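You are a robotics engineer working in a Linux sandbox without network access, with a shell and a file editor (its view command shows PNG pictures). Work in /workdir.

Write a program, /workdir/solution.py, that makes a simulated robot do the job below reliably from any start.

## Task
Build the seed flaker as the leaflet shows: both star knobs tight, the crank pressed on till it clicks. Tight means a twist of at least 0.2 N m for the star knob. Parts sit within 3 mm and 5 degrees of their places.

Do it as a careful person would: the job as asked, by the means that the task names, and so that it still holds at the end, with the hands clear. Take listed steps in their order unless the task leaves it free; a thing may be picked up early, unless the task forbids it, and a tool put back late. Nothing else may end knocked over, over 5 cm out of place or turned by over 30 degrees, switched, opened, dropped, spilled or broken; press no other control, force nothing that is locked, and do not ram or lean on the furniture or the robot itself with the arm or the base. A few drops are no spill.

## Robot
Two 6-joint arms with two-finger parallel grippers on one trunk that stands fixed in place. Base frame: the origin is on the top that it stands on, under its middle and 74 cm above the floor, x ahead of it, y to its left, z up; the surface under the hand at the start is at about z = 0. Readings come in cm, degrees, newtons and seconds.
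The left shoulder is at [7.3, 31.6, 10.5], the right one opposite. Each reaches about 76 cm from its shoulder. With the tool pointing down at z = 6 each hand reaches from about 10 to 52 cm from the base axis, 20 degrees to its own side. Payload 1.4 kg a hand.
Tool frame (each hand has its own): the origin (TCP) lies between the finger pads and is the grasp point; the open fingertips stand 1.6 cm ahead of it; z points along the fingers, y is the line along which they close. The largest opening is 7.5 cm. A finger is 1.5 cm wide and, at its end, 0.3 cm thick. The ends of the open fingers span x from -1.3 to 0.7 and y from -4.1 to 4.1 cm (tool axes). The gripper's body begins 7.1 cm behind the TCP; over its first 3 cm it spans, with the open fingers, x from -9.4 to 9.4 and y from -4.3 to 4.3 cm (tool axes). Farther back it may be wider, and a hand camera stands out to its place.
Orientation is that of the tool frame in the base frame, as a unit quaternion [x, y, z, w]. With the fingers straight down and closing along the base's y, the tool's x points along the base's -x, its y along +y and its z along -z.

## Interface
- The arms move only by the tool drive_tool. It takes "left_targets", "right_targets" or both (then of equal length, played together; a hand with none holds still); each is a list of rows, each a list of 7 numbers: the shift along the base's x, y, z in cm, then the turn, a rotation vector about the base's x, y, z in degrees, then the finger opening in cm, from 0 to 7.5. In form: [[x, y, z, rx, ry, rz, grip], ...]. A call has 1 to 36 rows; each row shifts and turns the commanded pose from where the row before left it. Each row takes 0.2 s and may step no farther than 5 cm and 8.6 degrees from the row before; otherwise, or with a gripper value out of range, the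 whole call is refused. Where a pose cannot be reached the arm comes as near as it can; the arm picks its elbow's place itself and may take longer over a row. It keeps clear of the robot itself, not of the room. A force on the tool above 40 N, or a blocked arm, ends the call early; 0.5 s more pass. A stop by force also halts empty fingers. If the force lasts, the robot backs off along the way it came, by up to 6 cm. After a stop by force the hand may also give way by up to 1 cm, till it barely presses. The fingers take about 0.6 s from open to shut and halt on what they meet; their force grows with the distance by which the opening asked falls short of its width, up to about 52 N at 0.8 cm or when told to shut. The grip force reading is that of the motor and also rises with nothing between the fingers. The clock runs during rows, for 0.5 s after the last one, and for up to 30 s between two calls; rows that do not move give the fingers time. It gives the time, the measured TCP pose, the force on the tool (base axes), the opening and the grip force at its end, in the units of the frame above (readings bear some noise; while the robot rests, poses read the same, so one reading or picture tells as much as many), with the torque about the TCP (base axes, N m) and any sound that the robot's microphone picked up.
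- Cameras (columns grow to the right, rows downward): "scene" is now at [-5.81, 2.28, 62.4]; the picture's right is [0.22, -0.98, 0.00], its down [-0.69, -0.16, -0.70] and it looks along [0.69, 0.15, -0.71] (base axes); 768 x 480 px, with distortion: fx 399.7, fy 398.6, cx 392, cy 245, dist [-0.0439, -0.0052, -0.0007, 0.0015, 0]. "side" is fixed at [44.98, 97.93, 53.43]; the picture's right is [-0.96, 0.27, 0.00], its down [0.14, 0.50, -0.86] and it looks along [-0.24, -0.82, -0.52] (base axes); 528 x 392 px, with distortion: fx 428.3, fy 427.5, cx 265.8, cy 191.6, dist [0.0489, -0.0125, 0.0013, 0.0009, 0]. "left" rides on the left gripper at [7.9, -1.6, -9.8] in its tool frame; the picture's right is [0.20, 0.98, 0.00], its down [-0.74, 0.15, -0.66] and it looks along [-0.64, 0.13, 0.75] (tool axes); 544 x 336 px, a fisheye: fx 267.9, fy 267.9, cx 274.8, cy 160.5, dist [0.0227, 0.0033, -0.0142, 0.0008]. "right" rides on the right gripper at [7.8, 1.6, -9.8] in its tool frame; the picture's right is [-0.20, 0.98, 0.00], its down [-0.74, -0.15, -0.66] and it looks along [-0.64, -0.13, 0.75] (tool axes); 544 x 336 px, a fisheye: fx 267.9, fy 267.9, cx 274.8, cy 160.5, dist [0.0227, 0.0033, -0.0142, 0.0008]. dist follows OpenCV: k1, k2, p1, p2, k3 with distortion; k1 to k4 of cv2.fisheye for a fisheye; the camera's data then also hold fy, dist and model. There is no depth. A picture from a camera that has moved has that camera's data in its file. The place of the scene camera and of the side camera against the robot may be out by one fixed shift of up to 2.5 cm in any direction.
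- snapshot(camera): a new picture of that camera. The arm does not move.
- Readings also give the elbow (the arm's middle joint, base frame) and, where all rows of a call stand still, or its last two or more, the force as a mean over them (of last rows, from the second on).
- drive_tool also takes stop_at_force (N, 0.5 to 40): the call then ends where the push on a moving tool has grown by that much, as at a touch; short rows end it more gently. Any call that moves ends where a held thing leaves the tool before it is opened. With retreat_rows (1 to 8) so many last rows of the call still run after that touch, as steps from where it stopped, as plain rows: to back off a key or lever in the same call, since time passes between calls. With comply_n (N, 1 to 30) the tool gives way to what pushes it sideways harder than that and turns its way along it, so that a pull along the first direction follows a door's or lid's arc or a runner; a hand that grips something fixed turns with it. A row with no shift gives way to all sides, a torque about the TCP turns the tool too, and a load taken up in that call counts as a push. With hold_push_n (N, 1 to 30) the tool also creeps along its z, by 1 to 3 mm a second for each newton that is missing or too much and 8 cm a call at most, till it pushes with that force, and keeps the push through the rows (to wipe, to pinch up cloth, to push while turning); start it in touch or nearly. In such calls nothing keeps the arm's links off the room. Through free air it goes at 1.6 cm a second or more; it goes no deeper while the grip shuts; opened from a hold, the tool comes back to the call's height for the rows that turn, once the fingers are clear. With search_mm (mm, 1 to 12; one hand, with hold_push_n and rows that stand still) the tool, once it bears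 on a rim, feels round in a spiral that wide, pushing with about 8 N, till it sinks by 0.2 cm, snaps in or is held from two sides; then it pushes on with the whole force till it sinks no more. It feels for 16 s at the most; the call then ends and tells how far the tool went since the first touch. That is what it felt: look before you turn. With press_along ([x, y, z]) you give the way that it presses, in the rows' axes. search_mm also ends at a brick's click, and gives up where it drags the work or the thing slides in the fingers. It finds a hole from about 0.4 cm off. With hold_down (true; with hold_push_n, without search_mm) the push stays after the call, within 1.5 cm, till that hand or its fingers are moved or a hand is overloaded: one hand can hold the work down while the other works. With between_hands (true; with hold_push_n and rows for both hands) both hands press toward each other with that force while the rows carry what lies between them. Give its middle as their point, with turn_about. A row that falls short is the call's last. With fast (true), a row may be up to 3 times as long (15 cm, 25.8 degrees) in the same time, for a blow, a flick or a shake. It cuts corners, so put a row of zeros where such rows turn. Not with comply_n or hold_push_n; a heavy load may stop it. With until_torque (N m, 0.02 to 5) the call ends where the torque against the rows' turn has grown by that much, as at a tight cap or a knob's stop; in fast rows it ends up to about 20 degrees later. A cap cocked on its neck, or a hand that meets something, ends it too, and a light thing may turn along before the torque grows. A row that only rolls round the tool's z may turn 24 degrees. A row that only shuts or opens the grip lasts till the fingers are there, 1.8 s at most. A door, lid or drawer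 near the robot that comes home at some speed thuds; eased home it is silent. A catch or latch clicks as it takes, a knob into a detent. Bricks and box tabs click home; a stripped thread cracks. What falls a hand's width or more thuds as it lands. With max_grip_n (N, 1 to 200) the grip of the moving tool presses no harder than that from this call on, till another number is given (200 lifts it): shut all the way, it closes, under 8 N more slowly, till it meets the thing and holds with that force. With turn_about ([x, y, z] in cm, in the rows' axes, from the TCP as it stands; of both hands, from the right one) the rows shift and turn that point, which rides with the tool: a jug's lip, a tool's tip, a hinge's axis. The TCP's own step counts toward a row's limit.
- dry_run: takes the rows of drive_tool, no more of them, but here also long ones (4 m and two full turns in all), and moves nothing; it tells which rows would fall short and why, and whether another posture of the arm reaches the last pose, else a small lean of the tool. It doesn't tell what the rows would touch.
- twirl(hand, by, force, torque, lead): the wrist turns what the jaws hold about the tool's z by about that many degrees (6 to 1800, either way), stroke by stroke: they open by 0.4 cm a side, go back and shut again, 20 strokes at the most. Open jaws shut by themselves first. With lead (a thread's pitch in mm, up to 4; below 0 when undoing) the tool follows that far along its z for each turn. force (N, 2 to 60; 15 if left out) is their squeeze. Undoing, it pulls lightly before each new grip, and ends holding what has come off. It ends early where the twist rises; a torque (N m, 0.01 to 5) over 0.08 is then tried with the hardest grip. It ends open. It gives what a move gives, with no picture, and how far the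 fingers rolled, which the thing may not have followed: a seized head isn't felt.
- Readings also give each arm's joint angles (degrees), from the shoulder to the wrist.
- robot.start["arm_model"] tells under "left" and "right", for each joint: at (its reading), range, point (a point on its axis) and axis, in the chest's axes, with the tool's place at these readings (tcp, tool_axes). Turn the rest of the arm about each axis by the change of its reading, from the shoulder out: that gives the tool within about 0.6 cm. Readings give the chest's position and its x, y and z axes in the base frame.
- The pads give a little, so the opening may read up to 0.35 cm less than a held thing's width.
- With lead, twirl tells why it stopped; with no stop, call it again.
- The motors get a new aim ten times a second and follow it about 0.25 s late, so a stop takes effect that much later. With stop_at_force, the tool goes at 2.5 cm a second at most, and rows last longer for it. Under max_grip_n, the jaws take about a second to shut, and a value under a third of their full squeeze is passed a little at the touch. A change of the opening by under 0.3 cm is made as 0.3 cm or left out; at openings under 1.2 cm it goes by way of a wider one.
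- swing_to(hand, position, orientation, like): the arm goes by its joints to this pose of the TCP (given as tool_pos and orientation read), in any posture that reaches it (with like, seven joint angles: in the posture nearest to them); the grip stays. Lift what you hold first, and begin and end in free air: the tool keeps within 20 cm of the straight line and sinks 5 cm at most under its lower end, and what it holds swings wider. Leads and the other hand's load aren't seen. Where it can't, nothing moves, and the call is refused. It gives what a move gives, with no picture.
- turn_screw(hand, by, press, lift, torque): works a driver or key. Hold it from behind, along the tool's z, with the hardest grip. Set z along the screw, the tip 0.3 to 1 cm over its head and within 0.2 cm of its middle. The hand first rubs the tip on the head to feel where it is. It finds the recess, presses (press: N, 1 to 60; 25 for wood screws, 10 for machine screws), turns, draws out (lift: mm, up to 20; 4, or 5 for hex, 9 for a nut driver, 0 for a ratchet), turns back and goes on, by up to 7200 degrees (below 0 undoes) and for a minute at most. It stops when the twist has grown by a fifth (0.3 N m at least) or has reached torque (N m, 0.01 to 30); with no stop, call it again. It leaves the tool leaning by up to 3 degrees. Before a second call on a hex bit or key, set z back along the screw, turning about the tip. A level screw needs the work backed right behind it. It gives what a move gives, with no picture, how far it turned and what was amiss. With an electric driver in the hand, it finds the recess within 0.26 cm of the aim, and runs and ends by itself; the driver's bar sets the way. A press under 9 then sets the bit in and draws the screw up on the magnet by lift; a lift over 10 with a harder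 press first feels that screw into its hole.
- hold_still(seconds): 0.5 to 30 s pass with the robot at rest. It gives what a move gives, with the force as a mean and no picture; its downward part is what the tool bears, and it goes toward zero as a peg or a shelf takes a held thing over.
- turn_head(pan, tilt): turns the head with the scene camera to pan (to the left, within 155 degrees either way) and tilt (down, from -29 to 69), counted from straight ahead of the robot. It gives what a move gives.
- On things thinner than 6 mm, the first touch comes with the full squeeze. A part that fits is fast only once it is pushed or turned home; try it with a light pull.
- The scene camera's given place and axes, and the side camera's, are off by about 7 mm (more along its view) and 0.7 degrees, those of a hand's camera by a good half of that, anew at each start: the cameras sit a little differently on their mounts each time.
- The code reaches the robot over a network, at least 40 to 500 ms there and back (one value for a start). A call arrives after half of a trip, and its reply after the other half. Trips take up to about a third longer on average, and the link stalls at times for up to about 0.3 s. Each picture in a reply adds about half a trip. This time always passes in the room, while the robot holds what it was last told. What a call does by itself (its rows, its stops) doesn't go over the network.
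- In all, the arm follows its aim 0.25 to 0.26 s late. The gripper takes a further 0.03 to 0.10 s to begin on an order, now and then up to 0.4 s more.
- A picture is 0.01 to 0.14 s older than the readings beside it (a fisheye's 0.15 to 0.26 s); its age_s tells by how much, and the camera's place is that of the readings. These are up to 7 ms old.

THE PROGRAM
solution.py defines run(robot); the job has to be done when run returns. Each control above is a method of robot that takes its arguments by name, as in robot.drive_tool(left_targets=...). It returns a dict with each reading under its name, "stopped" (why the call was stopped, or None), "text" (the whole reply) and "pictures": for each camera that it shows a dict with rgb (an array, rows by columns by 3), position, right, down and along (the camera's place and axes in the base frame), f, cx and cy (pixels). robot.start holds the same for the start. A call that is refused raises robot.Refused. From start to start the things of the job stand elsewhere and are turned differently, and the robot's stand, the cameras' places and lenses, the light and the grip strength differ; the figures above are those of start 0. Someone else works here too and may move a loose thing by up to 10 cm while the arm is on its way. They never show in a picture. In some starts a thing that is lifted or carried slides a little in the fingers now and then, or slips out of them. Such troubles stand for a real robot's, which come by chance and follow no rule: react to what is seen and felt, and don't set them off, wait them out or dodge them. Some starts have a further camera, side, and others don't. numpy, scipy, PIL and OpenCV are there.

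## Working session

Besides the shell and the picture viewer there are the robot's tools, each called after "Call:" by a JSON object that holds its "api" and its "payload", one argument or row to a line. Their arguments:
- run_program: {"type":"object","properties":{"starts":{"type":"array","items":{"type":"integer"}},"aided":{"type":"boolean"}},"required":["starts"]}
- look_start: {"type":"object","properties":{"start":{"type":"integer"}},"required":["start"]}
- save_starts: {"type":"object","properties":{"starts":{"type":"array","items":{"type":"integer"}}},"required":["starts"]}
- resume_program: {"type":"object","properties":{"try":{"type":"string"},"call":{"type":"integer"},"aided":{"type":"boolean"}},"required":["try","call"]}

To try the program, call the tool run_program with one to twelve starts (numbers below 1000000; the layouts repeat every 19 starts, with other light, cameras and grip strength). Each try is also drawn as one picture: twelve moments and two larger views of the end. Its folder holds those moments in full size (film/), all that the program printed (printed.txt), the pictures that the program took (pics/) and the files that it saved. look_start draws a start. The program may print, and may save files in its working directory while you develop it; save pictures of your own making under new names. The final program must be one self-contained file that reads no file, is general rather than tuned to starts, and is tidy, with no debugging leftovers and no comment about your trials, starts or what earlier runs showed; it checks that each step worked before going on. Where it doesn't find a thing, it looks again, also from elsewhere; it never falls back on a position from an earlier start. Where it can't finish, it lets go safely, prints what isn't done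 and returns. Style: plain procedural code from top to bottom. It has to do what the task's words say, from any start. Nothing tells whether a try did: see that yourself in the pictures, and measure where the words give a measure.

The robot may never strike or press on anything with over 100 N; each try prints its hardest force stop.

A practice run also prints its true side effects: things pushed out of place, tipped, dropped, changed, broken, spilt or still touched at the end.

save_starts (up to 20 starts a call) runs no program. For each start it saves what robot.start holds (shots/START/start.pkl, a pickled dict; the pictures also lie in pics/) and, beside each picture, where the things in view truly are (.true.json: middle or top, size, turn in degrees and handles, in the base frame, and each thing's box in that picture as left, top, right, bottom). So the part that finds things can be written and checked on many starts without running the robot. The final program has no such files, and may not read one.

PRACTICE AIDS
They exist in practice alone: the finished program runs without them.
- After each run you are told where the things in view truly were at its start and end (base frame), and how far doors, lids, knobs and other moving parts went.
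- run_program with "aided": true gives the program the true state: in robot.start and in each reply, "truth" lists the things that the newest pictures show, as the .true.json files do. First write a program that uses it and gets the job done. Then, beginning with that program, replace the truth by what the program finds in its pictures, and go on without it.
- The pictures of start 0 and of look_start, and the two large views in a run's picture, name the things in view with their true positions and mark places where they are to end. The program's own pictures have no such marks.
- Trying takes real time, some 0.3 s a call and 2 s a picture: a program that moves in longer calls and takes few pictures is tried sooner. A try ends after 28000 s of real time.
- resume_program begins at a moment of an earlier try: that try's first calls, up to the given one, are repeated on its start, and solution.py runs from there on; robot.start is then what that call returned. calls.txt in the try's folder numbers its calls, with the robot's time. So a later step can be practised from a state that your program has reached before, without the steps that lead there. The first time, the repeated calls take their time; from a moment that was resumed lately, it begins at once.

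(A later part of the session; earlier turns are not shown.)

```bash
cd /workdir && cat src/40_vision.py
```

```text
# ------------------------------------------------------------------------------------------ seeing
# A colour is a range of log(red / green), of log(green / blue) and of brightness.

COLOURS = {"green": ((-0.9, -0.15), (0.1, 0.7), (0.08, 1)), "red": ((0.65, 3), (-0.3, 0.45), (0.12, 1)),
           "copper": ((0.5, 1.7), (0.4, 2), (0.06, 0.85)), "wood": ((0.17, 0.65), (0.22, 1.0), (0.14, 1.1)),
           "brass": ((0.08, 0.55), (0.65, 3), (0.05, 1.1)), "steel": ((-0.13, 0.13), (-0.16, 0.16), (0.1, 1.1)),
           "cream": ((-0.08, 0.14), (-0.05, 0.3), (0.36, 1.1))}
DIRECTIONS = 8
TRAY_HALVES = np.array([(15.5, 14.3), (15.5, 16.8)])
SOFT_EDGES = {"long": 0.1, "short": 0.1, "crank": 0.08, "lid": 0.06}
NOTHING = [], np.zeros((0, 4))


def to_pixels(lens, q):
    x, y, z, k = q[..., 0], q[..., 1], q[..., 2], lens["dist"]
    if lens["model"] == "fisheye":
        r = np.hypot(x, y) + 1e-9
        t = np.arctan2(r, z)
        s = t * t
        s = np.where(t < 1.3, t * (1 + s * (k[0] + s * (k[1] + s * (k[2] + s * k[3])))), 9) / r
        u, v = x * s, y * s
    else:
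        a, b = np.clip(x / np.maximum(z, 0.01), -1.6, 1.6), np.clip(y / np.maximum(z, 0.01), -1.6, 1.6)
        s = a * a + b * b
        gain = 1 + s * (k[0] + s * (k[1] + s * k[4]))
        u = a * gain + 2 * k[2] * a * b + k[3] * (s + 2 * a * a)
        v = b * gain + k[2] * (s + 2 * b * b) + 2 * k[3] * a * b
    return np.stack([lens["f"] * u + lens["cx"], lens["fy"] * v + lens["cy"]], -1)


def in_view(lens, uv):
    """Which pixels show the room, not the lens's rim or the gripper's own body."""
    rows, columns = lens["rgb"].shape[:2]
    u, v = uv[..., 0], uv[..., 1]
    inside = (u > 4) & (u < columns - 5) & (v > 4) & (v < rows - 5)
    if lens["model"] == "fisheye":
        inside &= (np.hypot(u - lens["cx"], v - lens["cy"]) < 275) & (v < 250)
    return inside


def sample(image, uv):
    grid = uv.reshape(len(uv), -1, 2).astype(np.float32)
    values = cv2.remap(image, grid, None, cv2.INTER_LINEAR, borderMode=cv2.BORDER_REPLICATE)
    return values.reshape(uv.shape[:-1] + image.shape[2:])


def look_up(maps, uv, layer):
    _, rows, columns = maps.shape
    u = np.clip(uv[..., 0] + 0.5, 0, columns - 1).astype(np.int32)
    v = np.clip(uv[..., 1] + 0.5, 0, rows - 1).astype(np.int32)
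    return maps.ravel()[(layer * rows + v) * columns + u]


def take(camera):
    raw = WORLD.robot.snapshot(camera=camera)["pictures"][camera]
    if camera in HANDS:
        note_tool(camera, read_camera(raw) @ inv(WORLD.arms[camera].mount))
    return developed(camera, raw)


def developed(camera, raw):
    eye = camera + " eye"
    if camera not in HANDS and (eye not in WORLD.nodes or norm(twist_of(inv(WORLD.head) @ read_camera(raw))) > 0.1):
        WORLD.head = read_camera(raw)
        set_node(eye, None, WORLD.head, [1.3, 1.3, 1.5, 0.7, 0.7, 0.7])
    image = cv2.GaussianBlur(raw["rgb"].astype(np.float32) / 255, (0, 0), 0.7)
    return SimpleNamespace(camera=camera, eye=eye, lens=raw, image=image, maps={}, robot=robot_screens(camera),
                           taken_from=pose(eye))


def keep(picture, slot):
    """Gives the picture a node of its own, so that it can still be used when the camera has moved on."""
    set_node(f"picture {slot}", picture.eye, at())
    picture.eye = f"picture {slot}"
    hand_over(picture.eye, None)
    return picture


def colour_map(picture, colour):
    """How well each pixel has that colour, once the cast of the light is taken out."""
    if "hues" not in picture.maps:
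        logs = np.log(picture.image + 0.02)
        hues = logs[..., :2] - logs[..., 1:]
        grey = (np.abs(hues) < 0.25).all(2) & (picture.image.max(2) < 0.97) & (picture.image[..., 1] > 0.15)
        cast = np.median(hues[grey], axis=0) if grey.any() else 0
        picture.maps["hues"] = np.dstack([hues - cast, picture.image.max(2)])
    if colour not in picture.maps:
        low, high = np.array(COLOURS[colour], np.float32).T
        inside = np.minimum(picture.maps["hues"] - low, high - picture.maps["hues"]).min(2)
        picture.maps[colour] = np.clip(inside / 0.08 + 0.6, 0, 1)
        if colour == "cream":
            picture.maps[colour] *= 0.4 + 0.6 * tray_map(picture)
        if colour == "steel":
            root = np.sqrt(picture.image[..., 1])
            grain = cv2.blur(np.abs(root - cv2.GaussianBlur(root, (0, 0), 2)), (7, 7))
            picture.maps[colour] *= np.clip(grain / 0.008 - 0.5, 0, 1)
    return picture.maps[colour]


def tray_map(picture):
    """Where the trays are in the picture: only against them does a pale colour tell much."""
    mask = np.zeros(picture.image.shape[:2], np.float32)
    for tray in WORLD.trays:
        xs, ys = (np.linspace(0.8 - h, h - 0.8, 9) for h in tray.half)
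        uv = to_pixels(picture.lens, apply(inv(pose(picture.eye)) @ tray.T, corners(xs, ys, [0.7]))).reshape(9, 9, 2)
        for i, j in product(range(8), repeat=2):
            cell = uv[i:i + 2, j:j + 2].reshape(4, 2)[[0, 1, 3, 2]]
            if np.abs(cell).max() < 1000:
                cv2.fillConvexPoly(mask, cell.astype(np.int32), 1)
    return mask


def edge_maps(picture, reach):
    """For each direction of the normal, how clear an edge runs within about reach pixels."""
    if "edges" not in picture.maps:
        root = np.sqrt(picture.image + 0.01)
        gx, gy = cv2.Sobel(root, -1, 1, 0, scale=0.25), cv2.Sobel(root, -1, 0, 1, scale=0.25)
        xx, xy, yy = (cv2.transform(a * b, np.ones((1, 3))) for a, b in ((gx, gx), (gx, gy), (gy, gy)))
        layers = []
        for k in range(DIRECTIONS):
            c, s = (float(x) for x in heading(180 * k / DIRECTIONS)[:2])
            across = xx * c * c + 2 * xy * c * s + yy * s * s
            strength = np.sqrt(np.abs(across))
            clear = np.maximum(strength - 1.5 * np.sqrt(np.abs(xx + yy - across)) - 0.012, 0)
            step = (round(s * 1.3), round(c * 1.3))
            crest = (strength >= np.roll(strength, step, (0, 1))) & (strength >= np.roll(strength, np.negative(step), (0, 1)))
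            layers.append(crest * clear / (clear + 0.03))
        picture.maps["edges"] = layers
    reach = min((1, 2, 4, 8), key=lambda r: abs(np.log(r / reach)))
    if reach not in picture.maps:
        disc = cv2.getStructuringElement(cv2.MORPH_ELLIPSE, (2 * int(reach * 0.8 + 0.5) + 1,) * 2)
        maps = np.array([cv2.GaussianBlur(cv2.dilate(m, disc), (0, 0), reach * 0.6) for m in picture.maps["edges"]])
        maps[:, [0, -1]] = maps[:, :, [0, -1]] = 0.2
        picture.maps[reach] = maps
    return picture.maps[reach]


def layer_of(normals):
    return np.round(np.arctan2(normals[..., 1], normals[..., 0]) / np.pi * DIRECTIONS).astype(int) % DIRECTIONS


def gripper_bodies(T, width):
    return [(FINGERS[s], T @ at(y=s * width / 2)) for s in (-1, 1)] + [(PALM, T)]


def link_balls(hand, q):
    """Balls that cover the arm up to the gripper: rows of middle and radius."""
    arm = WORLD.arms[hand]
    _, points, axes = chain(arm, q + arm.errors[:6])
    path = [points[0] - 2 * UP] + [points[1] + (points[2] - points[1]) * s for s in (0, 0.25, 0.5, 0.75, 1)]
    path += [points[2] + (points[3] - points[2]) * s for s in (0.25, 0.5, 0.75, 1)]
    path += [points[4] - 6 * axes[4] * arm.axes[4, 0], points[4], points[5]]
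    return np.c_[np.array(path), [6, 6, 5, 4.5, 5, 6, 6.5, 5.5, 5, 5, 5, 4.5, 4.5]]


def robot_screens(camera, angles=None):
    """What of the robot may hide things from that camera: bodies with how much to grow them, and balls."""
    own, bodies, balls = [], [], [np.zeros((0, 4))]
    for hand in HANDS:
        q = (angles or {}).get(hand, WORLD.arms[hand].q)
        gripper = gripper_bodies(true_tool(hand, q), WORLD.arms[hand].width)
        if hand == camera:
            own = [(shape, T, 0.07) for shape, T in gripper[:2]]
        else:
            bodies += [(shape, T, 0.15) for shape, T in gripper]
            balls.append(link_balls(hand, q))
    return own, bodies, np.vstack(balls)


def part_screens(skip=()):
    return [(shape_of(name), pose(name), -0.03) for name in sorted(WORLD.found) if name not in skip]


def screens(picture, name=None):
    """All that may hide that part in the picture."""
    own, bodies, balls = picture.robot
    change = pose(picture.eye) @ inv(picture.taken_from)
    return [(shape, change @ T, grow) for shape, T, grow in own] + bodies + part_screens([name]), balls


def unhidden(points, eye, covers):
    """Which of the points, in the base frame, can be seen from eye."""
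    bodies, balls = covers
    rays = points - eye
    lengths = norm(rays, axis=1)
    rays = rays / lengths[:, None]
    middles = np.vstack([balls[:, :3]] + [apply(T, shape["middle"]) for shape, T, _ in bodies]) - eye
    radii = np.r_[balls[:, 3], [shape["radius"] + 0.2 for shape, _, _ in bodies]][:, None]
    along = np.clip(middles @ rays.T, 0, lengths)
    crossed = (middles ** 2).sum(1)[:, None] - 2 * along * (middles @ rays.T) + along ** 2 < radii ** 2
    free = ~crossed[:len(balls)].any(0)
    for near, (shape, T, grow) in zip(crossed[len(balls):], bodies):
        near = near & free
        if near.any():
            back = inv(T)
            free[near] = ~behind(shape, apply(back, points[near]), apply(back, eye), grow)
    return free


def edges_in_sight(lens, camera_pose, shape, T, covers):
    eye = apply(inv(T), camera_pose[:3, 3])
    edges = outline(shape, eye)
    edges = edges[in_view(lens, to_pixels(lens, apply(inv(camera_pose) @ T, edges[:, :3])))]
    edges = edges[~behind(shape, edges[:, :3], eye, -0.03)]
    return edges[unhidden(apply(T, edges[:, :3]), camera_pose[:3, 3], covers)]


def projected(lens, T, edges):
    """Pixels, normals and weights of edge points, and how the pixels move with a twist of the shape."""
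    R, points = T[:3, :3], edges[:, :3]
    q = apply(T, points)
    uvs = to_pixels(lens, q + np.vstack([np.zeros(3), R.T * 0.01])[:, None])
    shift = (uvs[1:] - uvs[0]).transpose(1, 2, 0) / 0.01
    moves = np.concatenate([shift, np.cross(points[:, None], shift) * RAD], 2)
    along = np.einsum("nij,nj->ni", shift, edges[:, 3:6])
    scale = norm(along, axis=1) + 1e-9
    normals = along[:, ::-1] * (-1, 1) / scale[:, None]
    return uvs[0], normals, np.minimum(scale * 0.05, 3 * edges[:, 6]), moves


def edge_offsets(picture, uv, normals, slack):
    """How far along each normal the nearest clear edge lies, and how clear it is."""
    reach = max(2.5, round(2.5 * slack)) + 1
    steps = np.arange(-reach, reach + 0.1, 0.5)
    line_points = uv[:, None] + normals[:, None] * steps[:, None]
    aside = (normals[:, ::-1] * (-1.3, 1.3))[:, None]
    profile = sum(sample(picture.image, line_points + k * aside) for k in (-1, 0, 1)) / 3
    slope = norm(profile[:, 4:] - profile[:, :-4], axis=2) / (2 * np.sqrt(profile.mean((1, 2)) + 0.01))[:, None]
    left, mid, right, steps = slope[:, :-2], slope[:, 1:-1], slope[:, 2:], steps[3:-3]
    merit = (mid >= left) * (mid > right) * (mid > 0.015) * mid / (mid + 0.06) * np.exp(-0.5 * (steps / slack) ** 2)
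    best = np.arange(len(uv)), merit.argmax(1)
    a, b, c = left[best], mid[best], right[best]
    offsets = steps[best[1]] + 0.5 * np.clip(0.5 * (a - c) / np.minimum(a - 2 * b + c, -1e-6), -0.5, 0.5)
    return offsets, (merit[best] > 0) * b * b / (b * b + 0.04 ** 2)


def rough_twists(picture, T, edges, cover):
    """The few twists, as likely as cover allows, that lay the edges best on those of the picture."""
    uv, normals, weights, moves = projected(picture.lens, T, edges[::1 + len(edges) // 140])
    across = np.einsum("ni,nij->nj", normals, moves)
    weights, layers, sure = weights / weights.sum(), layer_of(normals), inv(cover)
    metric = across.T @ (across * weights[:, None])
    size = np.sqrt(np.trace(metric @ cover))
    best, count = np.zeros((1, 6)), 1200 if size > 4 else 300
    while size > 0.6:
        spread = np.linalg.cholesky(inv(sure + metric * 2 / size ** 2) if len(best) > 1 else cover * 1.5)
        tries = np.vstack([best, best[WORLD.dice.integers(len(best), size=count)]
                           + WORLD.dice.normal(size=(count, 6)) @ spread.T])
        places = uv + (tries @ moves.reshape(-1, 6).T).reshape(len(tries), -1, 2)
        merit = look_up(edge_maps(picture, size * 0.55), places, layers) @ weights
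        merit -= 0.004 * np.einsum("ni,ni->n", tries @ sure, tries)
        best, size = [], size * 0.65
        for _ in range(10):
            best.append(tries[merit.argmax()])
            apart = tries - best[-1]
            merit[np.einsum("ni,ni->n", apart @ metric, apart) < max(size * 0.6, 0.8) ** 2] -= 9
        best = np.array(best)
    return best[:3]


def snapped(picture, T, edges, cover, start, slacks):
    """Draws the edges onto those of the picture, beginning at the pose start."""
    sure, now = inv(cover), start
    uv, normals = projected(picture.lens, now, edges)[:2]
    across = np.abs(normals @ uv.T - (normals * uv).sum(1)[:, None])
    gaps = (uv ** 2).sum(1) - 2 * uv @ uv.T + (uv ** 2).sum(1)[:, None]
    crowded = ((across > 0.7) & (across < 2.8) & (gaps < 30) & (np.abs(normals @ normals.T) > 0.97)).any(1)
    for slack in slacks:
        uv, normals, weights, moves = projected(picture.lens, now, edges)
        weights = weights * np.where(crowded, 0.3, 1)
        offsets, clear = edge_offsets(picture, uv, normals, slack)
        across = np.einsum("ni,nij->nj", normals, moves)
        trust = weights * clear / (1 + (offsets / (0.7 * slack)) ** 2) / (0.5 * slack) ** 2
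        information, pull = across.T @ (across * trust[:, None]), across.T @ (trust * offsets)
        step = np.linalg.solve(information + sure, pull - sure @ twist_of(inv(T) @ now))
        now = now @ twist(step)
    hits = weights * np.minimum(clear * 2, 1) * np.exp(-0.5 * ((offsets - across @ step) / 0.8) ** 2)
    moved = twist_of(inv(T) @ now)
    return SimpleNamespace(T=now, information=information, pull=pull - information @ step, amount=weights.sum(),
                           quality=hits.sum() / weights.sum(), surprise=moved @ sure @ moved,
                           edges=edges, hits=hits / weights)


def fitted(picture, shape, T, cover, covers):
    """The best fit of a shape that is believed at T in the base frame, or None if too little of it shows."""
    camera, cover = pose(picture.eye), cover + np.eye(6) * 1e-5
    seen = inv(camera) @ T
    edges = edges_in_sight(picture.lens, camera, shape, T, covers)
    if len(edges) < 12:
        return None
    fits = [snapped(picture, seen, edges, cover, seen @ twist(x), (1.3, 1.1, 0.9))
            for x in rough_twists(picture, seen, edges, cover)]
    best = max(fits, key=lambda fit: fit.quality - 0.004 * fit.surprise)
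    edges = edges_in_sight(picture.lens, camera, shape, camera @ best.T, covers)
    return snapped(picture, seen, edges, cover, best.T, (1.0, 0.9, 0.9)) if len(edges) >= 12 else None


def colour_share(picture, shape, T, covers):
    """How much of what shows of the shape has its colour."""
    points = apply(T, shape["spots"])
    uv = to_pixels(picture.lens, apply(inv(pose(picture.eye)), points))
    shown = in_view(picture.lens, uv) & unhidden(points, pose(picture.eye)[:3, 3], covers)
    values = [look_up(colour_map(picture, tint)[None], place, 0)
              for tint, place, ok in zip(shape["tints"], uv, shown) if ok]
    return (sum(values) + 0.6) / (len(values) + 1)


def measure(picture, name, slip=0):
    """Fits a part in the picture, or gives None if too little of it shows; slip is a further covariance."""
    shape, covers = shape_of(name), screens(picture, name)
    fit = fitted(picture, shape, pose(name), doubt(name, picture.eye) + slip, covers)
    if fit is None or fit.amount < 3:
        return None
    fit.colour = colour_share(picture, shape, pose(picture.eye) @ fit.T, covers)
    fit.quality += SOFT_EDGES.get(kind_of(name), 0)
    fit.good = fit.quality > (0.55 if fit.colour > 0.3 else 0.66) and fit.surprise < 50
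    return fit


def slip_of(name):
    """How a part may have shifted unseen: in the fingers, in its seat or on the top."""
    parent = WORLD.nodes[name].parent
    if parent in HANDS:
        return IN_FINGERS, pose(parent) @ at(z=1)
    if parent == "foot":
        axes = frame(pose(name)[:3, 3], pose("foot")[:3, :3])
        if name in WORLD.seats:
            return (0.06, 0.06, 0.02, 0.7, 0.7, 0.5), axes
        return np.r_[0.06 + 0.3 * np.abs(PLACES[name].way), 1.5, 1.5, 0.7], axes
    tips = pose(name)[2, 2] < 0.998 or kind_of(name) in ("side", "panel")
    return SLIDING * 0.7 + LEANING * 0.5 * tips, at(*middle_of(name))


def track(picture, name):
    """Refines a part's pose: True if it was seen, False if it isn't where believed, None if out of sight."""
    fit = measure(picture, name)
    if fit is not None and fit.amount > (15 if name in WORLD.seats else 6) and (fit.quality < 0.72 or not fit.good):
        wide = measure(picture, name, spread_of(name, *slip_of(name)))
        if wide is not None and wide.good and wide.quality > fit.quality + 0.12 and wide.amount > 0.7 * fit.amount:
            loosen(name, *slip_of(name))
            fit = wide
    if fit is not None and fit.good:
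        learn(name, picture.eye, fit.T, fit.information, fit.pull)
    return fit and fit.good


def track_all(picture, names):
    """Tracks the parts, the large ones first, as they steady the camera's pose for the small ones."""
    eye = pose(picture.eye)[:3, 3]
    order = sorted(names, key=lambda name: (norm(pose(name)[:3, 3] - eye) / shape_of(name)["radius"], name))
    return {name: track(picture, name) for name in order}


def track_fingers(picture):
    """Refines the place of a hand's camera from the edges of its fingers."""
    hand, both = picture.camera, new_shape()
    for shape, T in gripper_bodies(at(), WORLD.arms[hand].width)[:2]:
        both["edges"].append(np.c_[apply(T, shape["edges"][:, :3]), shape["edges"][:, 3:]])
        for solid in shape["solids"][:2]:
            add_solid(both, apply(T, solid), None)
    fit = fitted(picture, finished(both), pose(hand), doubt(hand, picture.eye), NOTHING)
    if fit is not None and fit.quality > 0.4:
        learn(hand, picture.eye, fit.T, fit.information * 0.5, fit.pull * 0.5)
    return fit


def floor_under(points):
    """The height of the tray or the top under these points."""
    heights = np.zeros(np.shape(points)[:-1])
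    for tray in WORLD.trays:
        heights[(np.abs(apply(inv(tray.T), points)[..., :2]) < tray.half).all(-1)] = 0.4
    return heights


def placings(picture, name, places, rests):
    """The most promising resting poses of a part over these places, by its colours and edges."""
    shape, camera, lens = shape_of(name), pose(picture.eye), picture.lens
    back, tints = inv(camera), sorted(set(shape["tints"]))
    colours, layers = np.array([colour_map(picture, t) for t in tints]), np.searchsorted(tints, shape["tints"])
    places = places + floor_under(places)[:, None] * UP
    found, covers = [], screens(picture)
    for rest in rests:
        middles = places + apply(rest, shape["middle"])[2] * UP
        uv = to_pixels(lens, apply(back, middles))
        halo = int(shape["radius"] * 0.3 * lens["f"] / np.median(norm(middles - camera[:3, 3], axis=1))) * 2 + 3
        near = in_view(lens, uv) & (look_up(cv2.blur(colours.max(0), (halo, halo))[None], uv, 0) > 0.15)
        near[near] = unhidden(middles[near], camera[:3, 3], covers)
        period = shape["period"] if abs(rest[2, 2]) > 0.99 else 360
        yaws = np.linspace(0, period, int(period * RAD * shape["radius"] / 1.0) + 1, endpoint=False)
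        cells = np.floor(places[near, :2] / 12) @ (1, 100)
        for cell, yaw in product(np.unique(cells), yaws):
            group = places[near][cells == cell]
            T = at(yaw=yaw) @ rest
            shifts = (group @ back[:3, :3].T)[:, None].astype(np.float32)
            uv = to_pixels(lens, apply(back @ T, shape["spots"]).astype(np.float32) + shifts)
            tinted = look_up(colours, uv, layers).mean(1)
            keep = tinted > max(0.3, 0.6 * tinted.max())
            if not keep.any():
                continue
            group, shifts, tinted, middle = group[keep], shifts[keep], tinted[keep], frame(group[keep].mean(0)) @ T
            eye = apply(inv(middle), camera[:3, 3])
            edges = outline(shape, eye)
            edges = edges[::1 + len(edges) // 160]
            edges = edges[~behind(shape, edges[:, :3], eye, -0.03)]
            _, normals, weights, _ = projected(lens, back @ middle, edges)
            uv = to_pixels(lens, apply(back @ T, edges[:, :3]).astype(np.float32) + shifts)
            maps = edge_maps(picture, 0.3 * lens["f"] / norm(eye))
            merit = look_up(maps, uv, layer_of(normals)) @ weights / weights.sum() + 0.4 * tinted
            for _ in range(2):
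                i = merit.argmax()
                found.append((merit[i], frame(group[i]) @ T))
                merit[norm(group - group[i], axis=1) < 1.5] = 0
    best = []
    for _, T in sorted(found, key=lambda pair: -pair[0]):
        if len(best) < min(4 + 4 * len(rests), 40) and all(norm(twist_of(inv(T) @ other) / (1, 1, 0.5, 25, 25, 25)) > 1 for other in best):
            best.append(T)
    return best


def evidence(picture, name):
    """How much the picture speaks for the part being where it is believed, or against it."""
    fit = measure(picture, name)
    if fit is None:
        return 0, None
    return (fit.quality + 0.5 * min(fit.colour, 0.8) - 0.004 * fit.surprise - 0.92) * np.sqrt(fit.amount), fit


def middle_of(name):
    return apply(pose(name), shape_of(name)["middle"])


def set_resting(name, T, sigma):
    set_node(name, None, T, sigma, at(*apply(T, shape_of(name)["middle"])))


def laid_flat(T, rest):
    """The pose nearest to T that has the height and the slant of rest."""
    return at(*T[:2, 3], rest[2, 3], yaw_of(T @ inv(rest))) @ frame(turn=rest[:3, :3])


def grid(middle, half):
    """Places half a centimetre apart in a rectangle on the top."""
    return np.stack(np.meshgrid(*[np.arange(-h, h, 0.5) + m for m, h in zip(middle, half)], 0), -1).reshape(-1, 3)


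def search(pictures, name, places, rests=None, lean=RESTING):
    """Looks for a part over these places, as laid out or resting in these ways, and starts it afresh if it is there.

    lean tells how far it may be from resting just so.
    """
    WORLD.found.discard(name)
    rests = rests or shape_of(name)["laid_out"]
    for part in WORLD.found:
        shape = shape_of(part)
        local = apply(inv(pose(part)), places + middle_of(part)[2] * UP) - shape["middle"]
        places = places[(np.abs(local) > np.ptp(shape["points"], axis=0) / 2 + 0.7).any(1)]
    hopes = []
    for picture in pictures:
        for T in placings(picture, name, places, rests):
            set_resting(name, T, lean + SLIDING * 0.5)
            merit, fit = evidence(picture, name)
            if merit > 0:
                seen = pose(picture.eye) @ fit.T
                hopes.append((merit, laid_flat(seen, T) if lean is RESTING else seen, picture))
    best, best_merit, tried = None, 0.5, []
    for merit, T, source in sorted(hopes, key=lambda hope: -hope[0]):
        if (len(tried) > min(4 + 2 * len(rests), 20) or any(norm(twist_of(inv(T) @ before) / (1, 1, 1, 15, 15, 15)) < 0.4 for before in tried)
                or any(gap(shape_of(name), T, shape_of(part), pose(part)) < -lean[2] or
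                       norm(apply(T, shape_of(name)["middle"]) - middle_of(part)) < 2.2 for part in WORLD.found)):
            continue
        tried.append(T)
        set_resting(name, T, lean + SLIDING * 0.3)
        merit += sum(evidence(picture, name)[0] for picture in pictures if picture is not source)
        if merit > best_merit:
            best, best_merit = (T, source), merit
    if best is None:
        return False
    set_resting(name, best[0], lean + SLIDING * 0.4)
    WORLD.found.add(name)
    for picture in sorted(pictures, key=lambda picture: picture is not best[1]):
        track(picture, name)
    return best_merit


def label_side(picture):
    """Above zero if the picture shows the foot's label at its front or none at its back, else below."""
    T, eye, vote = pose("foot"), pose(picture.eye), 0
    for s in (-1, 1):
        points = apply(T, corners(np.linspace(-2.4, 2.4, 9), [s * 6.55], (0.95, 1.3, 1.65)))
        uv = to_pixels(picture.lens, apply(inv(eye), points))
        shown = in_view(picture.lens, uv) & unhidden(points, eye[:3, 3], screens(picture))
        if shown.any():
            area = cv2.contourArea(cv2.convexHull(uv[shown].astype(np.float32)))
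            green = look_up(colour_map(picture, "green")[None], uv[shown], 0).mean()
            vote += s * (green - 0.5) * np.sqrt(area)
    return vote


def stripe_vote(picture, name, T):
    """From 1 if the picture shows the part's telltale stripe where the pose T would have it, to -1 if it shows none."""
    body, points, flank, normal = TELLTALES[kind_of(name)]
    camera, across = pose(picture.eye), corners([0], np.arange(-8, 9) * flank / 5, [0])
    eye = apply(inv(T), camera[:3, 3])
    uv = to_pixels(picture.lens, apply(inv(camera) @ T, points[:, None] + across))
    shown = (in_view(picture.lens, uv).all(1) & (norm(uv[:, 0] - uv[:, 5], axis=1) > 2.5) & ~behind(body, points, eye, 0)
             & unhidden(apply(T, points), camera[:3, 3], screens(picture, name)))
    if shown.sum() < 3:
        return 0
    profile = np.median(np.log(sample(picture.image, uv[shown]).mean(2) + 0.02), axis=0)
    first, second = profile[5:-5] - profile[:-10], profile[5:-5] - profile[10:]
    contrast = (np.minimum(np.abs(first), np.abs(second)) * (first * second > 0)).max()
    frontal = (eye - points) @ normal / norm(eye - points, axis=1)
    return np.clip(contrast / 0.1 - 1.6, -1, 1) * np.mean(np.clip(frontal / 0.35 - 1, 0, 1) * shown)


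def find_trays(picture):
    """The two dark trays on the bright top, the left one first; none if one of them doesn't show."""
    xs, ys, eye = np.arange(0, 72, 0.25), np.arange(-50, 90, 0.25), pose(picture.eye)
    points = np.stack(np.meshgrid(xs, ys, 0.7), -1)[:, :, 0]
    uv = to_pixels(picture.lens, apply(inv(eye), points))
    shown = in_view(picture.lens, uv)
    shown[shown] = unhidden(points[shown], eye[:3, 3], (picture.robot[1], picture.robot[2]))
    colours = sample(picture.image, uv)
    colours /= np.percentile(colours[shown], 80, axis=0)
    grey = np.ptp(np.log(colours + 0.02), axis=2) < 0.35
    dark = (np.clip((0.52 - colours.mean(2)) / 0.15, -1, 1) * (grey & shown)).astype(np.float32)
    around = np.stack(np.meshgrid(*[np.arange(-22, 22.1, 0.25)] * 2, 0), -1)[:, :, 0]
    trays = []
    for half, side in zip(TRAY_HALVES, (1, -1)):
        tries = []
        for yaw in range(-20, 21):
            outside = (np.abs(apply(at(yaw=-yaw), around)[..., :2]) - half).max(2)
            rim = -outside * np.exp(-0.5 * outside ** 2)
            merit = cv2.filter2D(dark, -1, rim / np.abs(rim).sum(), borderType=cv2.BORDER_CONSTANT)
            merit[side * (ys - 20) < 0] = 0
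            tries.append((merit.max(), *points.reshape(-1, 3)[merit.argmax(), :2], 0, yaw))
        log("tray", np.round(max(tries), 2))
        if max(tries)[0] < 0.3:
            return []
        trays.append(SimpleNamespace(T=at(*max(tries)[1:]), half=half))
    return trays
```

```bash
cd /workdir && cat src/50_motion.py src/60_looking.py
```

```text
# ------------------------------------------------------------------------------------------ moving
# Goals are motor angles. The joints trail their aims by an amount that is learnt on the way, and
# they stop at the same place only when they come in the same way: that is what settle is for.

BACK_OFF = np.array([1.8, -1.8, -1.8, 1.8, 1.8, 1.8])
EASING = (1, 1, 0.5, 0.25, 0.12, 0.06, 0.025, 0, 0)
FRICTION = np.array([0.25, 0.5, 0.35, 0.35, 0.35, 0.25])
STIFFNESS = np.array([1.4, 1.4, 1.4, 0.175, 0.175, 0.175])
WEIGHTS = {"foot": 10, "side": 1.2, "long": 3.8, "short": 3.7, "block": 0.5, "panel": 0.3, "top": 0.8, "knob": 0.1,
           "crank": 0.8, "drawer": 1.2, "hopper": 1.3, "lid": 0.3}
PITCH = np.array([0, 1, 1, 1, 0, 0])
MAST = np.array([[0, 0, z, 2.5 if z else 6] for z in range(0, 60, 4)], float)


def other(hand):
    return HANDS[hand == "left"]


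def must(stopped, doing):
    if stopped:
        raise Trouble(f"an arm was stopped while {doing}: {stopped}")


def rows_to(arm, aims):
    rows = []
    for aim in aims:
        step = np.concatenate([aim[:3, 3] - arm.aim[:3, 3], turn_of(aim[:3, :3] @ arm.aim[:3, :3].T)])
        count = int(max(norm(step[:3]) / 4.9, norm(step[3:]) / 8.5)) + 1
        rows += [[float(x) for x in step / count] + [float(arm.grip)]] * count
        arm.aim = aim
    return rows


def drive(hand, aims, **options):
    """Sends the tool through these aims, a row each; tells why it stopped, or None."""
    arm = WORLD.arms[hand]
    rows = rows_to(arm, aims)
    for first in range(0, len(rows), 36):
        reply = note(WORLD.robot.drive_tool(**{hand + "_targets": rows[first:first + 36]}, **options))
        stopped = reply["stopped"] or next((key for key in reply if "out of reach" in key), None)
        if stopped:
            arm.aim, arm.planned = read_tool(reply, hand), arm.q
            WORLD.adrift |= set(HANDS) - {hand} if reply["stopped"] else {hand}
            return stopped
    return None


def yielding(arm, q, force, point):
    """By how much the soft joints give way to a force (N) on a point of the tool."""
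    T, points, axes = chain(arm, q + arm.errors[:6])
    return np.cross(axes, apply(T, point) - points) @ force / 100 / STIFFNESS


def play(hand, path, push=np.zeros(3), point=UP, **options):
    """Runs through these motor angles, bearing the load and pushing with a force at a point of the tool.

    A joint that turns against the way in which it settles is given its friction's worth more.
    """
    arm, aims, load = WORLD.arms[hand], [], load_of(hand)
    weight, middle = (WEIGHTS[kind_of(arm.holds)], apply(load[1], load[0]["middle"])) if load else (0, UP)
    for q in path:
        arm.course = np.where(np.abs(q - arm.planned) > 0.02, np.sign(q - arm.planned) + np.sign(BACK_OFF), arm.course)
        arm.planned = q
        extra = yielding(arm, q, weight * UP, middle) + yielding(arm, q, push, point) + arm.course * FRICTION
        aims.append(chain(arm, q - arm.lag + extra)[0])
    return drive(hand, aims, **options)


def set_grip(hand, width, **options):
    arm = WORLD.arms[hand]
    arm.grip = float(np.clip(width, 0, 7.5))
    drive(hand, [arm.aim], **options)
    return arm.width


def surroundings(hand, skip=(), other_at=None):
    """What that hand has to keep clear of: the parts, and the other arm as it stands or at given angles."""
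    skip = set(skip) | {WORLD.arms[hand].holds}
    bodies = [(shape_of(name), pose(name), 0) for name in sorted(WORLD.found - skip)] + list(WORLD.unknown.values())
    balls = [MAST]
    for q in [WORLD.arms[other(hand)].q] if other_at is None else other_at:
        bodies += [(shape, T, 1.0) for shape, T in gripper_bodies(true_tool(other(hand), q), WORLD.arms[other(hand)].width)]
        balls.append(link_balls(other(hand), q))
    middles = np.array([apply(T, shape["middle"]) for shape, T, _ in bodies]).reshape(-1, 3)
    return bodies, middles, np.array([shape["radius"] for shape, _, _ in bodies]), np.vstack(balls)


def room_at(points):
    """How far points are from what stands round the trays: leaflet, jars, wall, wall shelf and cloth."""
    rear = max([tray.T[0, 3] + tray.half[0] for tray in WORLD.trays], default=55)
    right = min([tray.T[1, 3] - tray.half[1] for tray in WORLD.trays], default=-25)
    x, y, z = (points - (rear, right, 0)).T
    return np.min([1 + 0.45 * z - x, 7 - x, y + 26, np.maximum(x + 42, 50 - z), np.maximum(y + 6, z - 6)], axis=0)


def clearances(hand, q, around, width=None, load=None):
    """The room that the arm and its load (shape, pose in the tool) have: to the floor, the room, the robot, each body."""
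    bodies, middles, radii, balls = around
    tool, links = true_tool(hand, q), link_balls(hand, q)
    own = gripper_bodies(tool, WORLD.arms[hand].width if width is None else width)
    own += [(load[0], tool @ load[1])] if load else []
    fixed = [((links[5:, 2] - links[5:, 3]).min(), (room_at(links[5:, :3]) - links[5:, 3]).min(),
              (norm(links[:, None, :3] - balls[:, :3], axis=2) - links[:, 3:] - balls[:, 3]).min() + 1.5)]
    rooms, near = np.full(len(bodies), FAR), np.vstack([balls, links[:4]])
    for i in np.nonzero((norm(links[5:, None, :3] - middles, axis=2) - links[5:, 3:] - radii).min(0) < FAR)[0]:
        shape, T, _ = bodies[i]
        rooms[i] = min(FAR, (distance_to(shape, apply(inv(T), links[5:, :3])) - links[5:, 3]).min() + 1)
    for shape, T in own:
        points = apply(T, shape["points"])
        fixed.append(((points[:, 2] - floor_under(points) * (3 if load else 1)).min(), room_at(points).min(),
                      (distance_to(shape, apply(inv(T), near[:, :3])) - near[:, 3]).min() + 1))
        for i in np.nonzero(distance_to(shape, apply(inv(T), middles)) - radii < rooms)[0]:
            rooms[i] = min(rooms[i], gap(shape, T, *bodies[i][:2]) - bodies[i][2])
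    return np.r_[np.minimum(np.min(fixed, axis=0), FAR), rooms]


def clearance(*arguments, **options):
    return clearances(*arguments, **options).min()


def load_of(hand):
    name = WORLD.arms[hand].holds
    return name and (shape_of(name), relative(name, hand))


def sweep(hand, a, b):
    """About how far any point of the hand or its load goes from a to b."""
    arm = WORLD.arms[hand]
    A, B = chain(arm, a)[0], chain(arm, b)[0]
    return norm(A[:3, 3] - B[:3, 3]) + 0.2 * norm(turn_of(inv(A) @ B)) + 0.03 * norm(a - b)


def route(hand, goal, around):
    """Motor angles to go through on a clear way to goal, and how much room that way leaves.

    The way is found on a road map whose roads are checked as needed.
    """
    start, load, dice = WORLD.arms[hand].q, load_of(hand), WORLD.dice
    stops, checked = [start, goal], set()
    rooms = [clearances(hand, q, around, load=load) for q in stops]

    def passable(i, j, need):
        length, done = sweep(hand, stops[i], stops[j]) + 1e-6, min(max(rooms[i].min() - 0.5, 0.7), 3)
        while done < length:
            room = clearances(hand, stops[i] + (stops[j] - stops[i]) * done / length, around, load=load)
            ease_off = 0.12 * (need - 1) * np.array([[done], [length - done]]) - 0.3 / need
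            if (room < np.minimum(need, (np.array([rooms[i], rooms[j]]) + ease_off).min(0))).any():
                return False
            done += max(0.8, room.min())
        return True

    for extra, need in ((0, 3), (24, 3), (60, 3), (60, 2.4), (60, 1.9), (90, 1.4), (150, 1.0)):
        for i in range(extra):
            end = i % 4 // 2
            if i % 2:
                q = start + (goal - start) * np.clip(dice.uniform(-0.5, 1.5), 0, 1)
                q = q + dice.uniform(0.2, 1.3) * dice.normal((0, -14, -14, 5, 0, 0), (12, 12, 14, 14, 6, 12))
            else:
                x, y, up, back = dice.uniform((-14, -14, 0, 0), (14, 14, 10, 8)) * ((i % 3 > 0,) * 2 + (1, i % 5 < 2))
                q = motors_for(hand, at(x, y, up) @ true_tool(hand, stops[end]) @ at(z=-back))
            room = clearances(hand, q, around, load=load) if joint_margin(hand, q) > 2 else np.full(1, -9)
            if (room > (need if i % 2 else np.minimum(need, rooms[end] - 0.1))).all():
                stops.append(q)
                rooms.append(room)
        costs = norm((np.array(stops)[:, None] - np.array(stops)) * (1, 1, 1, 0.7, 0.7, 0.5), axis=2) + 5
        distant = costs > np.sort(costs)[:, min(14, len(stops) - 1), None]
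        costs[2:, 2:][(distant & distant.T)[2:, 2:]] = 0
        while True:
            before, way = dijkstra(costs, indices=1, return_predecessors=True)[1], [0]
            if before[0] < 0:
                break
            while way[-1] != 1:
                way.append(before[way[-1]])
            roads = sorted((sorted(road, key=lambda i: rooms[i].min()) for road in zip(way, way[1:])),
                           key=lambda road: rooms[road[0]].min())
            for road in map(tuple, roads):
                if road not in checked and not passable(*road, need):
                    costs[road] = costs[road[::-1]] = 0
                    break
                checked.add(road)
            else:
                return [stops[i] for i in way], need
    raise Trouble(f"the {hand} arm finds no clear way")


def paced(hand, stops, room):
    """Rows along the stops that start and end gently, and go the slower the less room there is."""
    arm, path, pace = WORLD.arms[hand], [], np.array([3.5, 7.8]) * room / 3
    for a, b in zip(stops, stops[1:]):
        poses = [chain(arm, a + (b - a) * s)[0] for s in np.linspace(0, 1, 5)]
        steps = np.array([twist_of(inv(A) @ B) for A, B in zip(poses, poses[1:])])
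        count = int(4 * (norm(steps.reshape(-1, 2, 3), axis=2) / pace).max()) + 1
        shares = np.r_[0.4, np.arange(count) + 1, count + 0.6, count + 0.8] / (count + 0.8)
        path += [a + (b - a) * s for s in shares]
    return path


def travel(hand, goal, skip=(), exact=False):
    """Goes to these motor angles by a clear way; exact settles there."""
    end = goal + BACK_OFF if exact else goal
    if WORLD.arms[other(hand)].holds is None and (clearance(hand, end, surroundings(hand, WORLD.found), load=load_of(hand))
                                                  < clearance(hand, end, surroundings(hand, WORLD.found, []), load=load_of(hand)) - 1):
        park(other(hand))
    path = paced(hand, *route(hand, end, surroundings(hand, skip)))
    if exact:
        settle(hand, goal, path)
    else:
        must(play(hand, path + [goal] * (1 + 2 * (hand in WORLD.adrift))), "on its way")
        check_arrival(hand, goal)


def check_arrival(hand, goal):
    """The robot's own aim drifts, and is unsure after a call was cut short; a rest in free air tells it again."""
    arm = WORLD.arms[hand]
    miss = sweep(hand, arm.q, goal)
    log("arrived %.1f" % miss)
    if miss > 4:
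        raise Trouble(f"the {hand} arm has met something on its way")
    if miss > 1.6 or hand in WORLD.adrift:
        WORLD.adrift.discard(hand)
        there, meant = chain(arm, arm.q)[0], chain(arm, goal)[0]
        arm.aim = frame((arm.aim + there - meant)[:3, 3], (there @ inv(meant) @ arm.aim)[:3, :3])
        return False
    return True


def settle(hand, goal, lead_in=(), moving=np.ones(6), back=BACK_OFF):
    """Comes to rest at these motor angles, always from the same side, and learns how far the joints trail."""
    arm = WORLD.arms[hand]
    goal = np.where(moving, goal, arm.planned)
    must(play(hand, list(lead_in) + [goal + back * moving * share for share in EASING[bool(len(lead_in)):]]), "on its way")
    miss = (arm.q - goal) * moving * (not lead_in or check_arrival(hand, goal))
    arm.lag = np.clip(arm.lag + miss - np.clip(miss * 0.55, -0.13, 0.13), TRAILING - 1.3, TRAILING + 1.3)


def reach(hand, tool):
    """The motor angles for a tool pose, or for one close to it at the joints' limits."""
    q, limits = motors_for(hand, tool), WORLD.arms[hand].limits
    if joint_margin(hand, q) < -6:
        raise Trouble(f"the {hand} arm can't reach")
    return np.clip(q, limits[:, 0] + 0.5, limits[:, 1] - 0.5)


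def straight(hand, A, B, step=1.0):
    """Motor angles along the straight line from one tool pose to another."""
    change = twist_of(inv(A) @ B)
    count = int(max(norm(change[:3]) / step, norm(change[3:]) / 4)) + 1
    return [reach(hand, between(A, B, (i + 1) / count)) for i in range(count)]


def shift(hand, by, step=1.0, **options):
    """Moves the tool straight by so much; tells why it stopped, or None."""
    path = straight(hand, pose(hand), frame(by) @ pose(hand), step)
    return play(hand, path + path[-1:], **options)


def park(hand):
    """Swings the arm to its own side, out of the cameras' way."""
    azimuth, out, height = (112, 42, 17) if hand == "left" else (-20, 22, 20)
    place = WORLD.arms[hand].points[0] * (1, 1, 0) + heading(azimuth) * out + height * UP
    travel(hand, motors_for(hand, tool_at(place, azimuth, 25)))
# ----------------------------------------------------------------------------------------- looking

def viewpoint(hand, targets, around, aside=(), distances=(20, 34), facing=None, covers=None, tries=120):
    """Motor angles from which the hand's camera sees most of each group of target points.

    Views that differ from those out of the places in aside are preferred, and those straight against facing.
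    """
    arm = WORLD.arms[hand]
    lens = arm.lens
    middle, mount = np.mean([points.mean(0) for points in targets], axis=0), relative(hand + " eye", hand)
    bodies, balls = covers or (part_screens(), NOTHING[1])
    views = []
    for i in range(tries * 6):
        turn, down, pitch, roll = WORLD.dice.uniform((-85, 12, -22, -20), (85, 70, 3, 20))
        camera = at(*middle, bearing(middle - arm.points[0]) + turn) @ turned(y=90 + down) @ turned(z=90 + roll)
        camera = camera @ at(z=-WORLD.dice.uniform(*distances)) @ turned(x=pitch) @ turned(y=WORLD.dice.uniform(-18, 18))
        q = arm.q if i == 0 else motors_for(hand, camera @ inv(mount))
        if joint_margin(hand, q) < 3:
            continue
        tool = true_tool(hand, q)
        camera = tool @ mount
        fingers = [(shape, T, 0.3) for shape, T in gripper_bodies(tool, 7.5)[:2]]
        shares = [(in_view(lens, to_pixels(lens, apply(inv(camera), points)) * 1.1 - (27, 14))
                   & unhidden(points, camera[:3, 3], (bodies + fingers, balls))).mean() for points in targets]
        ray = (middle - camera[:3, 3]) / norm(middle - camera[:3, 3])
        novelty = min([norm(np.cross(ray, middle - place)) / norm(middle - place) for place in aside], default=1)
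        merit = np.prod(np.add(shares, 0.02)) ** (1 / len(shares)) * (0.25 + novelty) / np.sqrt(norm(middle - camera[:3, 3]))
        merit *= 1 if facing is None else (1 - ray @ facing) ** 6
        views += [(merit * (1.25 if i == 0 else 1), q)] * bool(np.sort(shares)[-2:].min() > 0.1)
        if len(views) >= tries:
            break
    for _, q in sorted(views, key=lambda view: -view[0]):
        if clearance(hand, q, around, 7.5) > 2.5:
            return q
    return None


def free_hand_near(point):
    return min(HANDS, key=lambda hand: norm(WORLD.arms[hand].points[0] - point) + 99 * bool(WORLD.arms[hand].holds))


def go_and_look(hand, targets, aside=(), distances=(20, 34), facing=None):
    """A picture of the target points from a good place, or None if there is none."""
    q = viewpoint(hand, targets, surroundings(hand), aside, distances, facing)
    if q is None:
        return None
    WORLD.arms[hand].grip = 7.5
    travel(hand, q)
    return take(hand)


def area_points(middle, half):
    return corners(*(np.linspace(m + 2 - h, m + h - 2, 7) for m, h in zip(middle, half)), (1, 4))


def blind_box(middle, half, height):
    """A body that keeps the arms out of a box in which parts may stand unseen."""
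    shape = new_shape()
    add_solid(shape, corners(*((-h, h) for h in half), (0, height)), None)
    return finished(shape), at(*middle), 0


def bench():
    """The middle and the half sides of the area that the trays span, with a strip in front of them."""
    low = np.min([tray.T[:2, 3] - tray.half for tray in WORLD.trays], axis=0) - (7, 1)
    high = np.max([tray.T[:2, 3] + tray.half for tray in WORLD.trays], axis=0) + 1
    return (low + high) / 2, (high - low) / 2


def tray_places():
    return np.vstack([apply(tray.T, grid((0, 0), tray.half - 1.5)) for tray in WORLD.trays])


def survey():
    """Finds the trays and all parts, and learns the errors of the arms and of their cameras on the way."""
    for hand in HANDS:
        park(hand)
    WORLD.found = set()
    for pan, tilt in ((20, 54), (28, 48), (10, 50)):
        note(WORLD.robot.turn_head(pan=pan, tilt=tilt))
        scene = take("scene")
        WORLD.trays = find_trays(scene)
        if len(WORLD.trays) == 2 and search([scene], "foot", grid(*bench())):
            break
    else:
        raise Trouble("the foot and the two trays are not in sight")
    for name in PARTS[1:]:
        if kind_of(name) not in ("side", "long", "short", "panel", "crank"):
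            search([scene], name, tray_places())
    WORLD.unknown = {hand: blind_box(tray.T[:2, 3], tray.half, 14.5) for hand, tray in zip(HANDS, WORLD.trays)}
    pictures, votes = [], {name: 0 for name in PARTS}
    for hand, tray in zip(HANDS, WORLD.trays):
        foot, places = apply(pose("foot"), SHAPES["foot"]["edges"][::8, :3]) + 0.1 * UP, []
        for targets in ([[foot]] if hand == "left" else []) + [[area_points(tray.T[:2, 3], tray.half)]] * 3:
            picture = go_and_look(hand, targets, places, (26, 42))
            if picture is not None:
                track_fingers(picture)
                for name, seen in track_all(picture, WORLD.found).items():
                    votes[name] += {True: 1, False: -1, None: 0}[seen]
                places.append(pose(picture.eye)[:3, 3])
                pictures.append(keep(picture, len(pictures)))
        if hand == "left":
            park(hand)
    WORLD.trays = find_trays(scene) or WORLD.trays
    WORLD.found -= {name for name in PARTS if votes[name] <= 0}
    for name in PARTS:
        if name not in WORLD.found:
            log("search", name, search(pictures + [scene], name, grid(*bench()) if name == "foot" else tray_places()))
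    if "foot" not in WORLD.found:
        raise Trouble("the foot is not in sight")
    vote = sum(label_side(picture) for picture in pictures + [scene])
    log("label", vote, votes)
    if vote < 0:
        set_node("foot", None, pose("foot") @ turned(z=180), RESTING + SLIDING * 0.2)
    for name in PARTS:
        if name not in WORLD.found:
            look_for(name)
    WORLD.unknown = {}
    for name in ("side 1", "side 2", "short roller"):
        make_sure(name)
    WORLD.racks = [middle_of(name) for name in WORLD.found if kind_of(name) in ("side", "panel", "long", "short", "top")]


def look_for(name):
    """Searches for a part with the hands' cameras: first round where it was last, then all over the top."""
    shape, (middle, half) = shape_of(name), bench()
    areas = [(middle_of(name)[:2], (13, 13))] if name in WORLD.nodes else []
    areas += [(middle + half * (0, share), half * (1, 0.4)) for share in (-0.66, 0.66, 0)]
    riders = set(WORLD.seats) - {name} if name == "foot" else set()
    before = pose(name) if name in WORLD.nodes else at()
    lying = shape["laid_out"] + shape["rests"][1:]
    ways = [(lying, RESTING), (lying, LEANING), (shape["slants"], LEANING)]

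    def look(targets, distances):
        aside = [pose(picture.eye)[:3, 3] for picture in pictures]
        picture = go_and_look(free_hand_near(targets.mean(0)), [targets], aside, distances)
        if picture is not None:
            track_all(picture, WORLD.found - riders - {name})
            pictures.append(keep(picture, len(pictures)))

    def merit_of(places, way):
        WORLD.found -= riders
        merit = search(pictures, name, places, *way)
        WORLD.found |= riders
        log("look for", name, places.mean(0), len(way[0]), merit, merit and twist_of(pose(name)))
        return merit

    def proves_true():
        """Looks twice more from close by, and takes the way of resting that suits all pictures best."""
        for _ in range(2):
            look(apply(pose(name), shape["points"][::3]), 2 * shape["radius"] + np.array([13, 21]))
        places = grid(middle_of(name)[:2], (2.5, 2.5))
        best = max(ways, key=lambda way: merit_of(places, way) * (1.5 if way[1] is RESTING else 1))
        return merit_of(places, best)

    for middle, half in areas:
        pictures = []
        for tries in ([], ways[:1], ways):
            WORLD.unknown["search"] = blind_box(middle, half, shape["points"][:, 2].max() + 3)
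            look(area_points(middle, half), (22, 40))
            del WORLD.unknown["search"]
            if any(merit_of(grid(middle, half), way) and proves_true() for way in tries):
                if name == "foot" and abs(yaw_of(inv(before) @ pose(name))) > 90:
                    set_resting(name, pose(name) @ turned(z=180), RESTING + SLIDING * 0.2)
                if kind_of(name) in TELLTALES:
                    make_sure(name)
                return
    raise Trouble(f"the {name} is nowhere to be seen")


def make_sure(name):
    """A side's faces look alike, and so do the rollers' ends: looks closely for the grooves or the long shaft."""
    bearer = name if kind_of(name) == "side" else "long roller"
    _, points, _, normal = TELLTALES[kind_of(name)]
    votes, places = dict.fromkeys(product(dict.fromkeys([bearer, name]), (0, 180)), 0), []
    for part, turn in list(votes) * 2:
        T = pose(part) @ turned(z=turn)
        targets, facing = apply(T, points + np.multiply(normal, 0.5)), T[:3, :3] @ normal
        picture = go_and_look(free_hand_near(targets[0]), [targets], places, (15, 28), facing)
        if picture is None:
            continue
        places.append(pose(picture.eye)[:3, 3])
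        for part in {bearer, name} & WORLD.found:
            loosen(part, *slip_of(part))
            for turn in (0, 180) if track(picture, part) else ():
                votes[part, turn] += stripe_vote(picture, part, pose(part) @ turned(z=turn))
        log("votes", votes)
        if np.diff(sorted(votes.values()))[-1] > 1.2:
            break
    part, turn = max(votes, key=votes.get)
    set_resting(part, pose(part) @ turned(z=turn), RESTING + SLIDING * 0.2)
    exchange(part, bearer)
```

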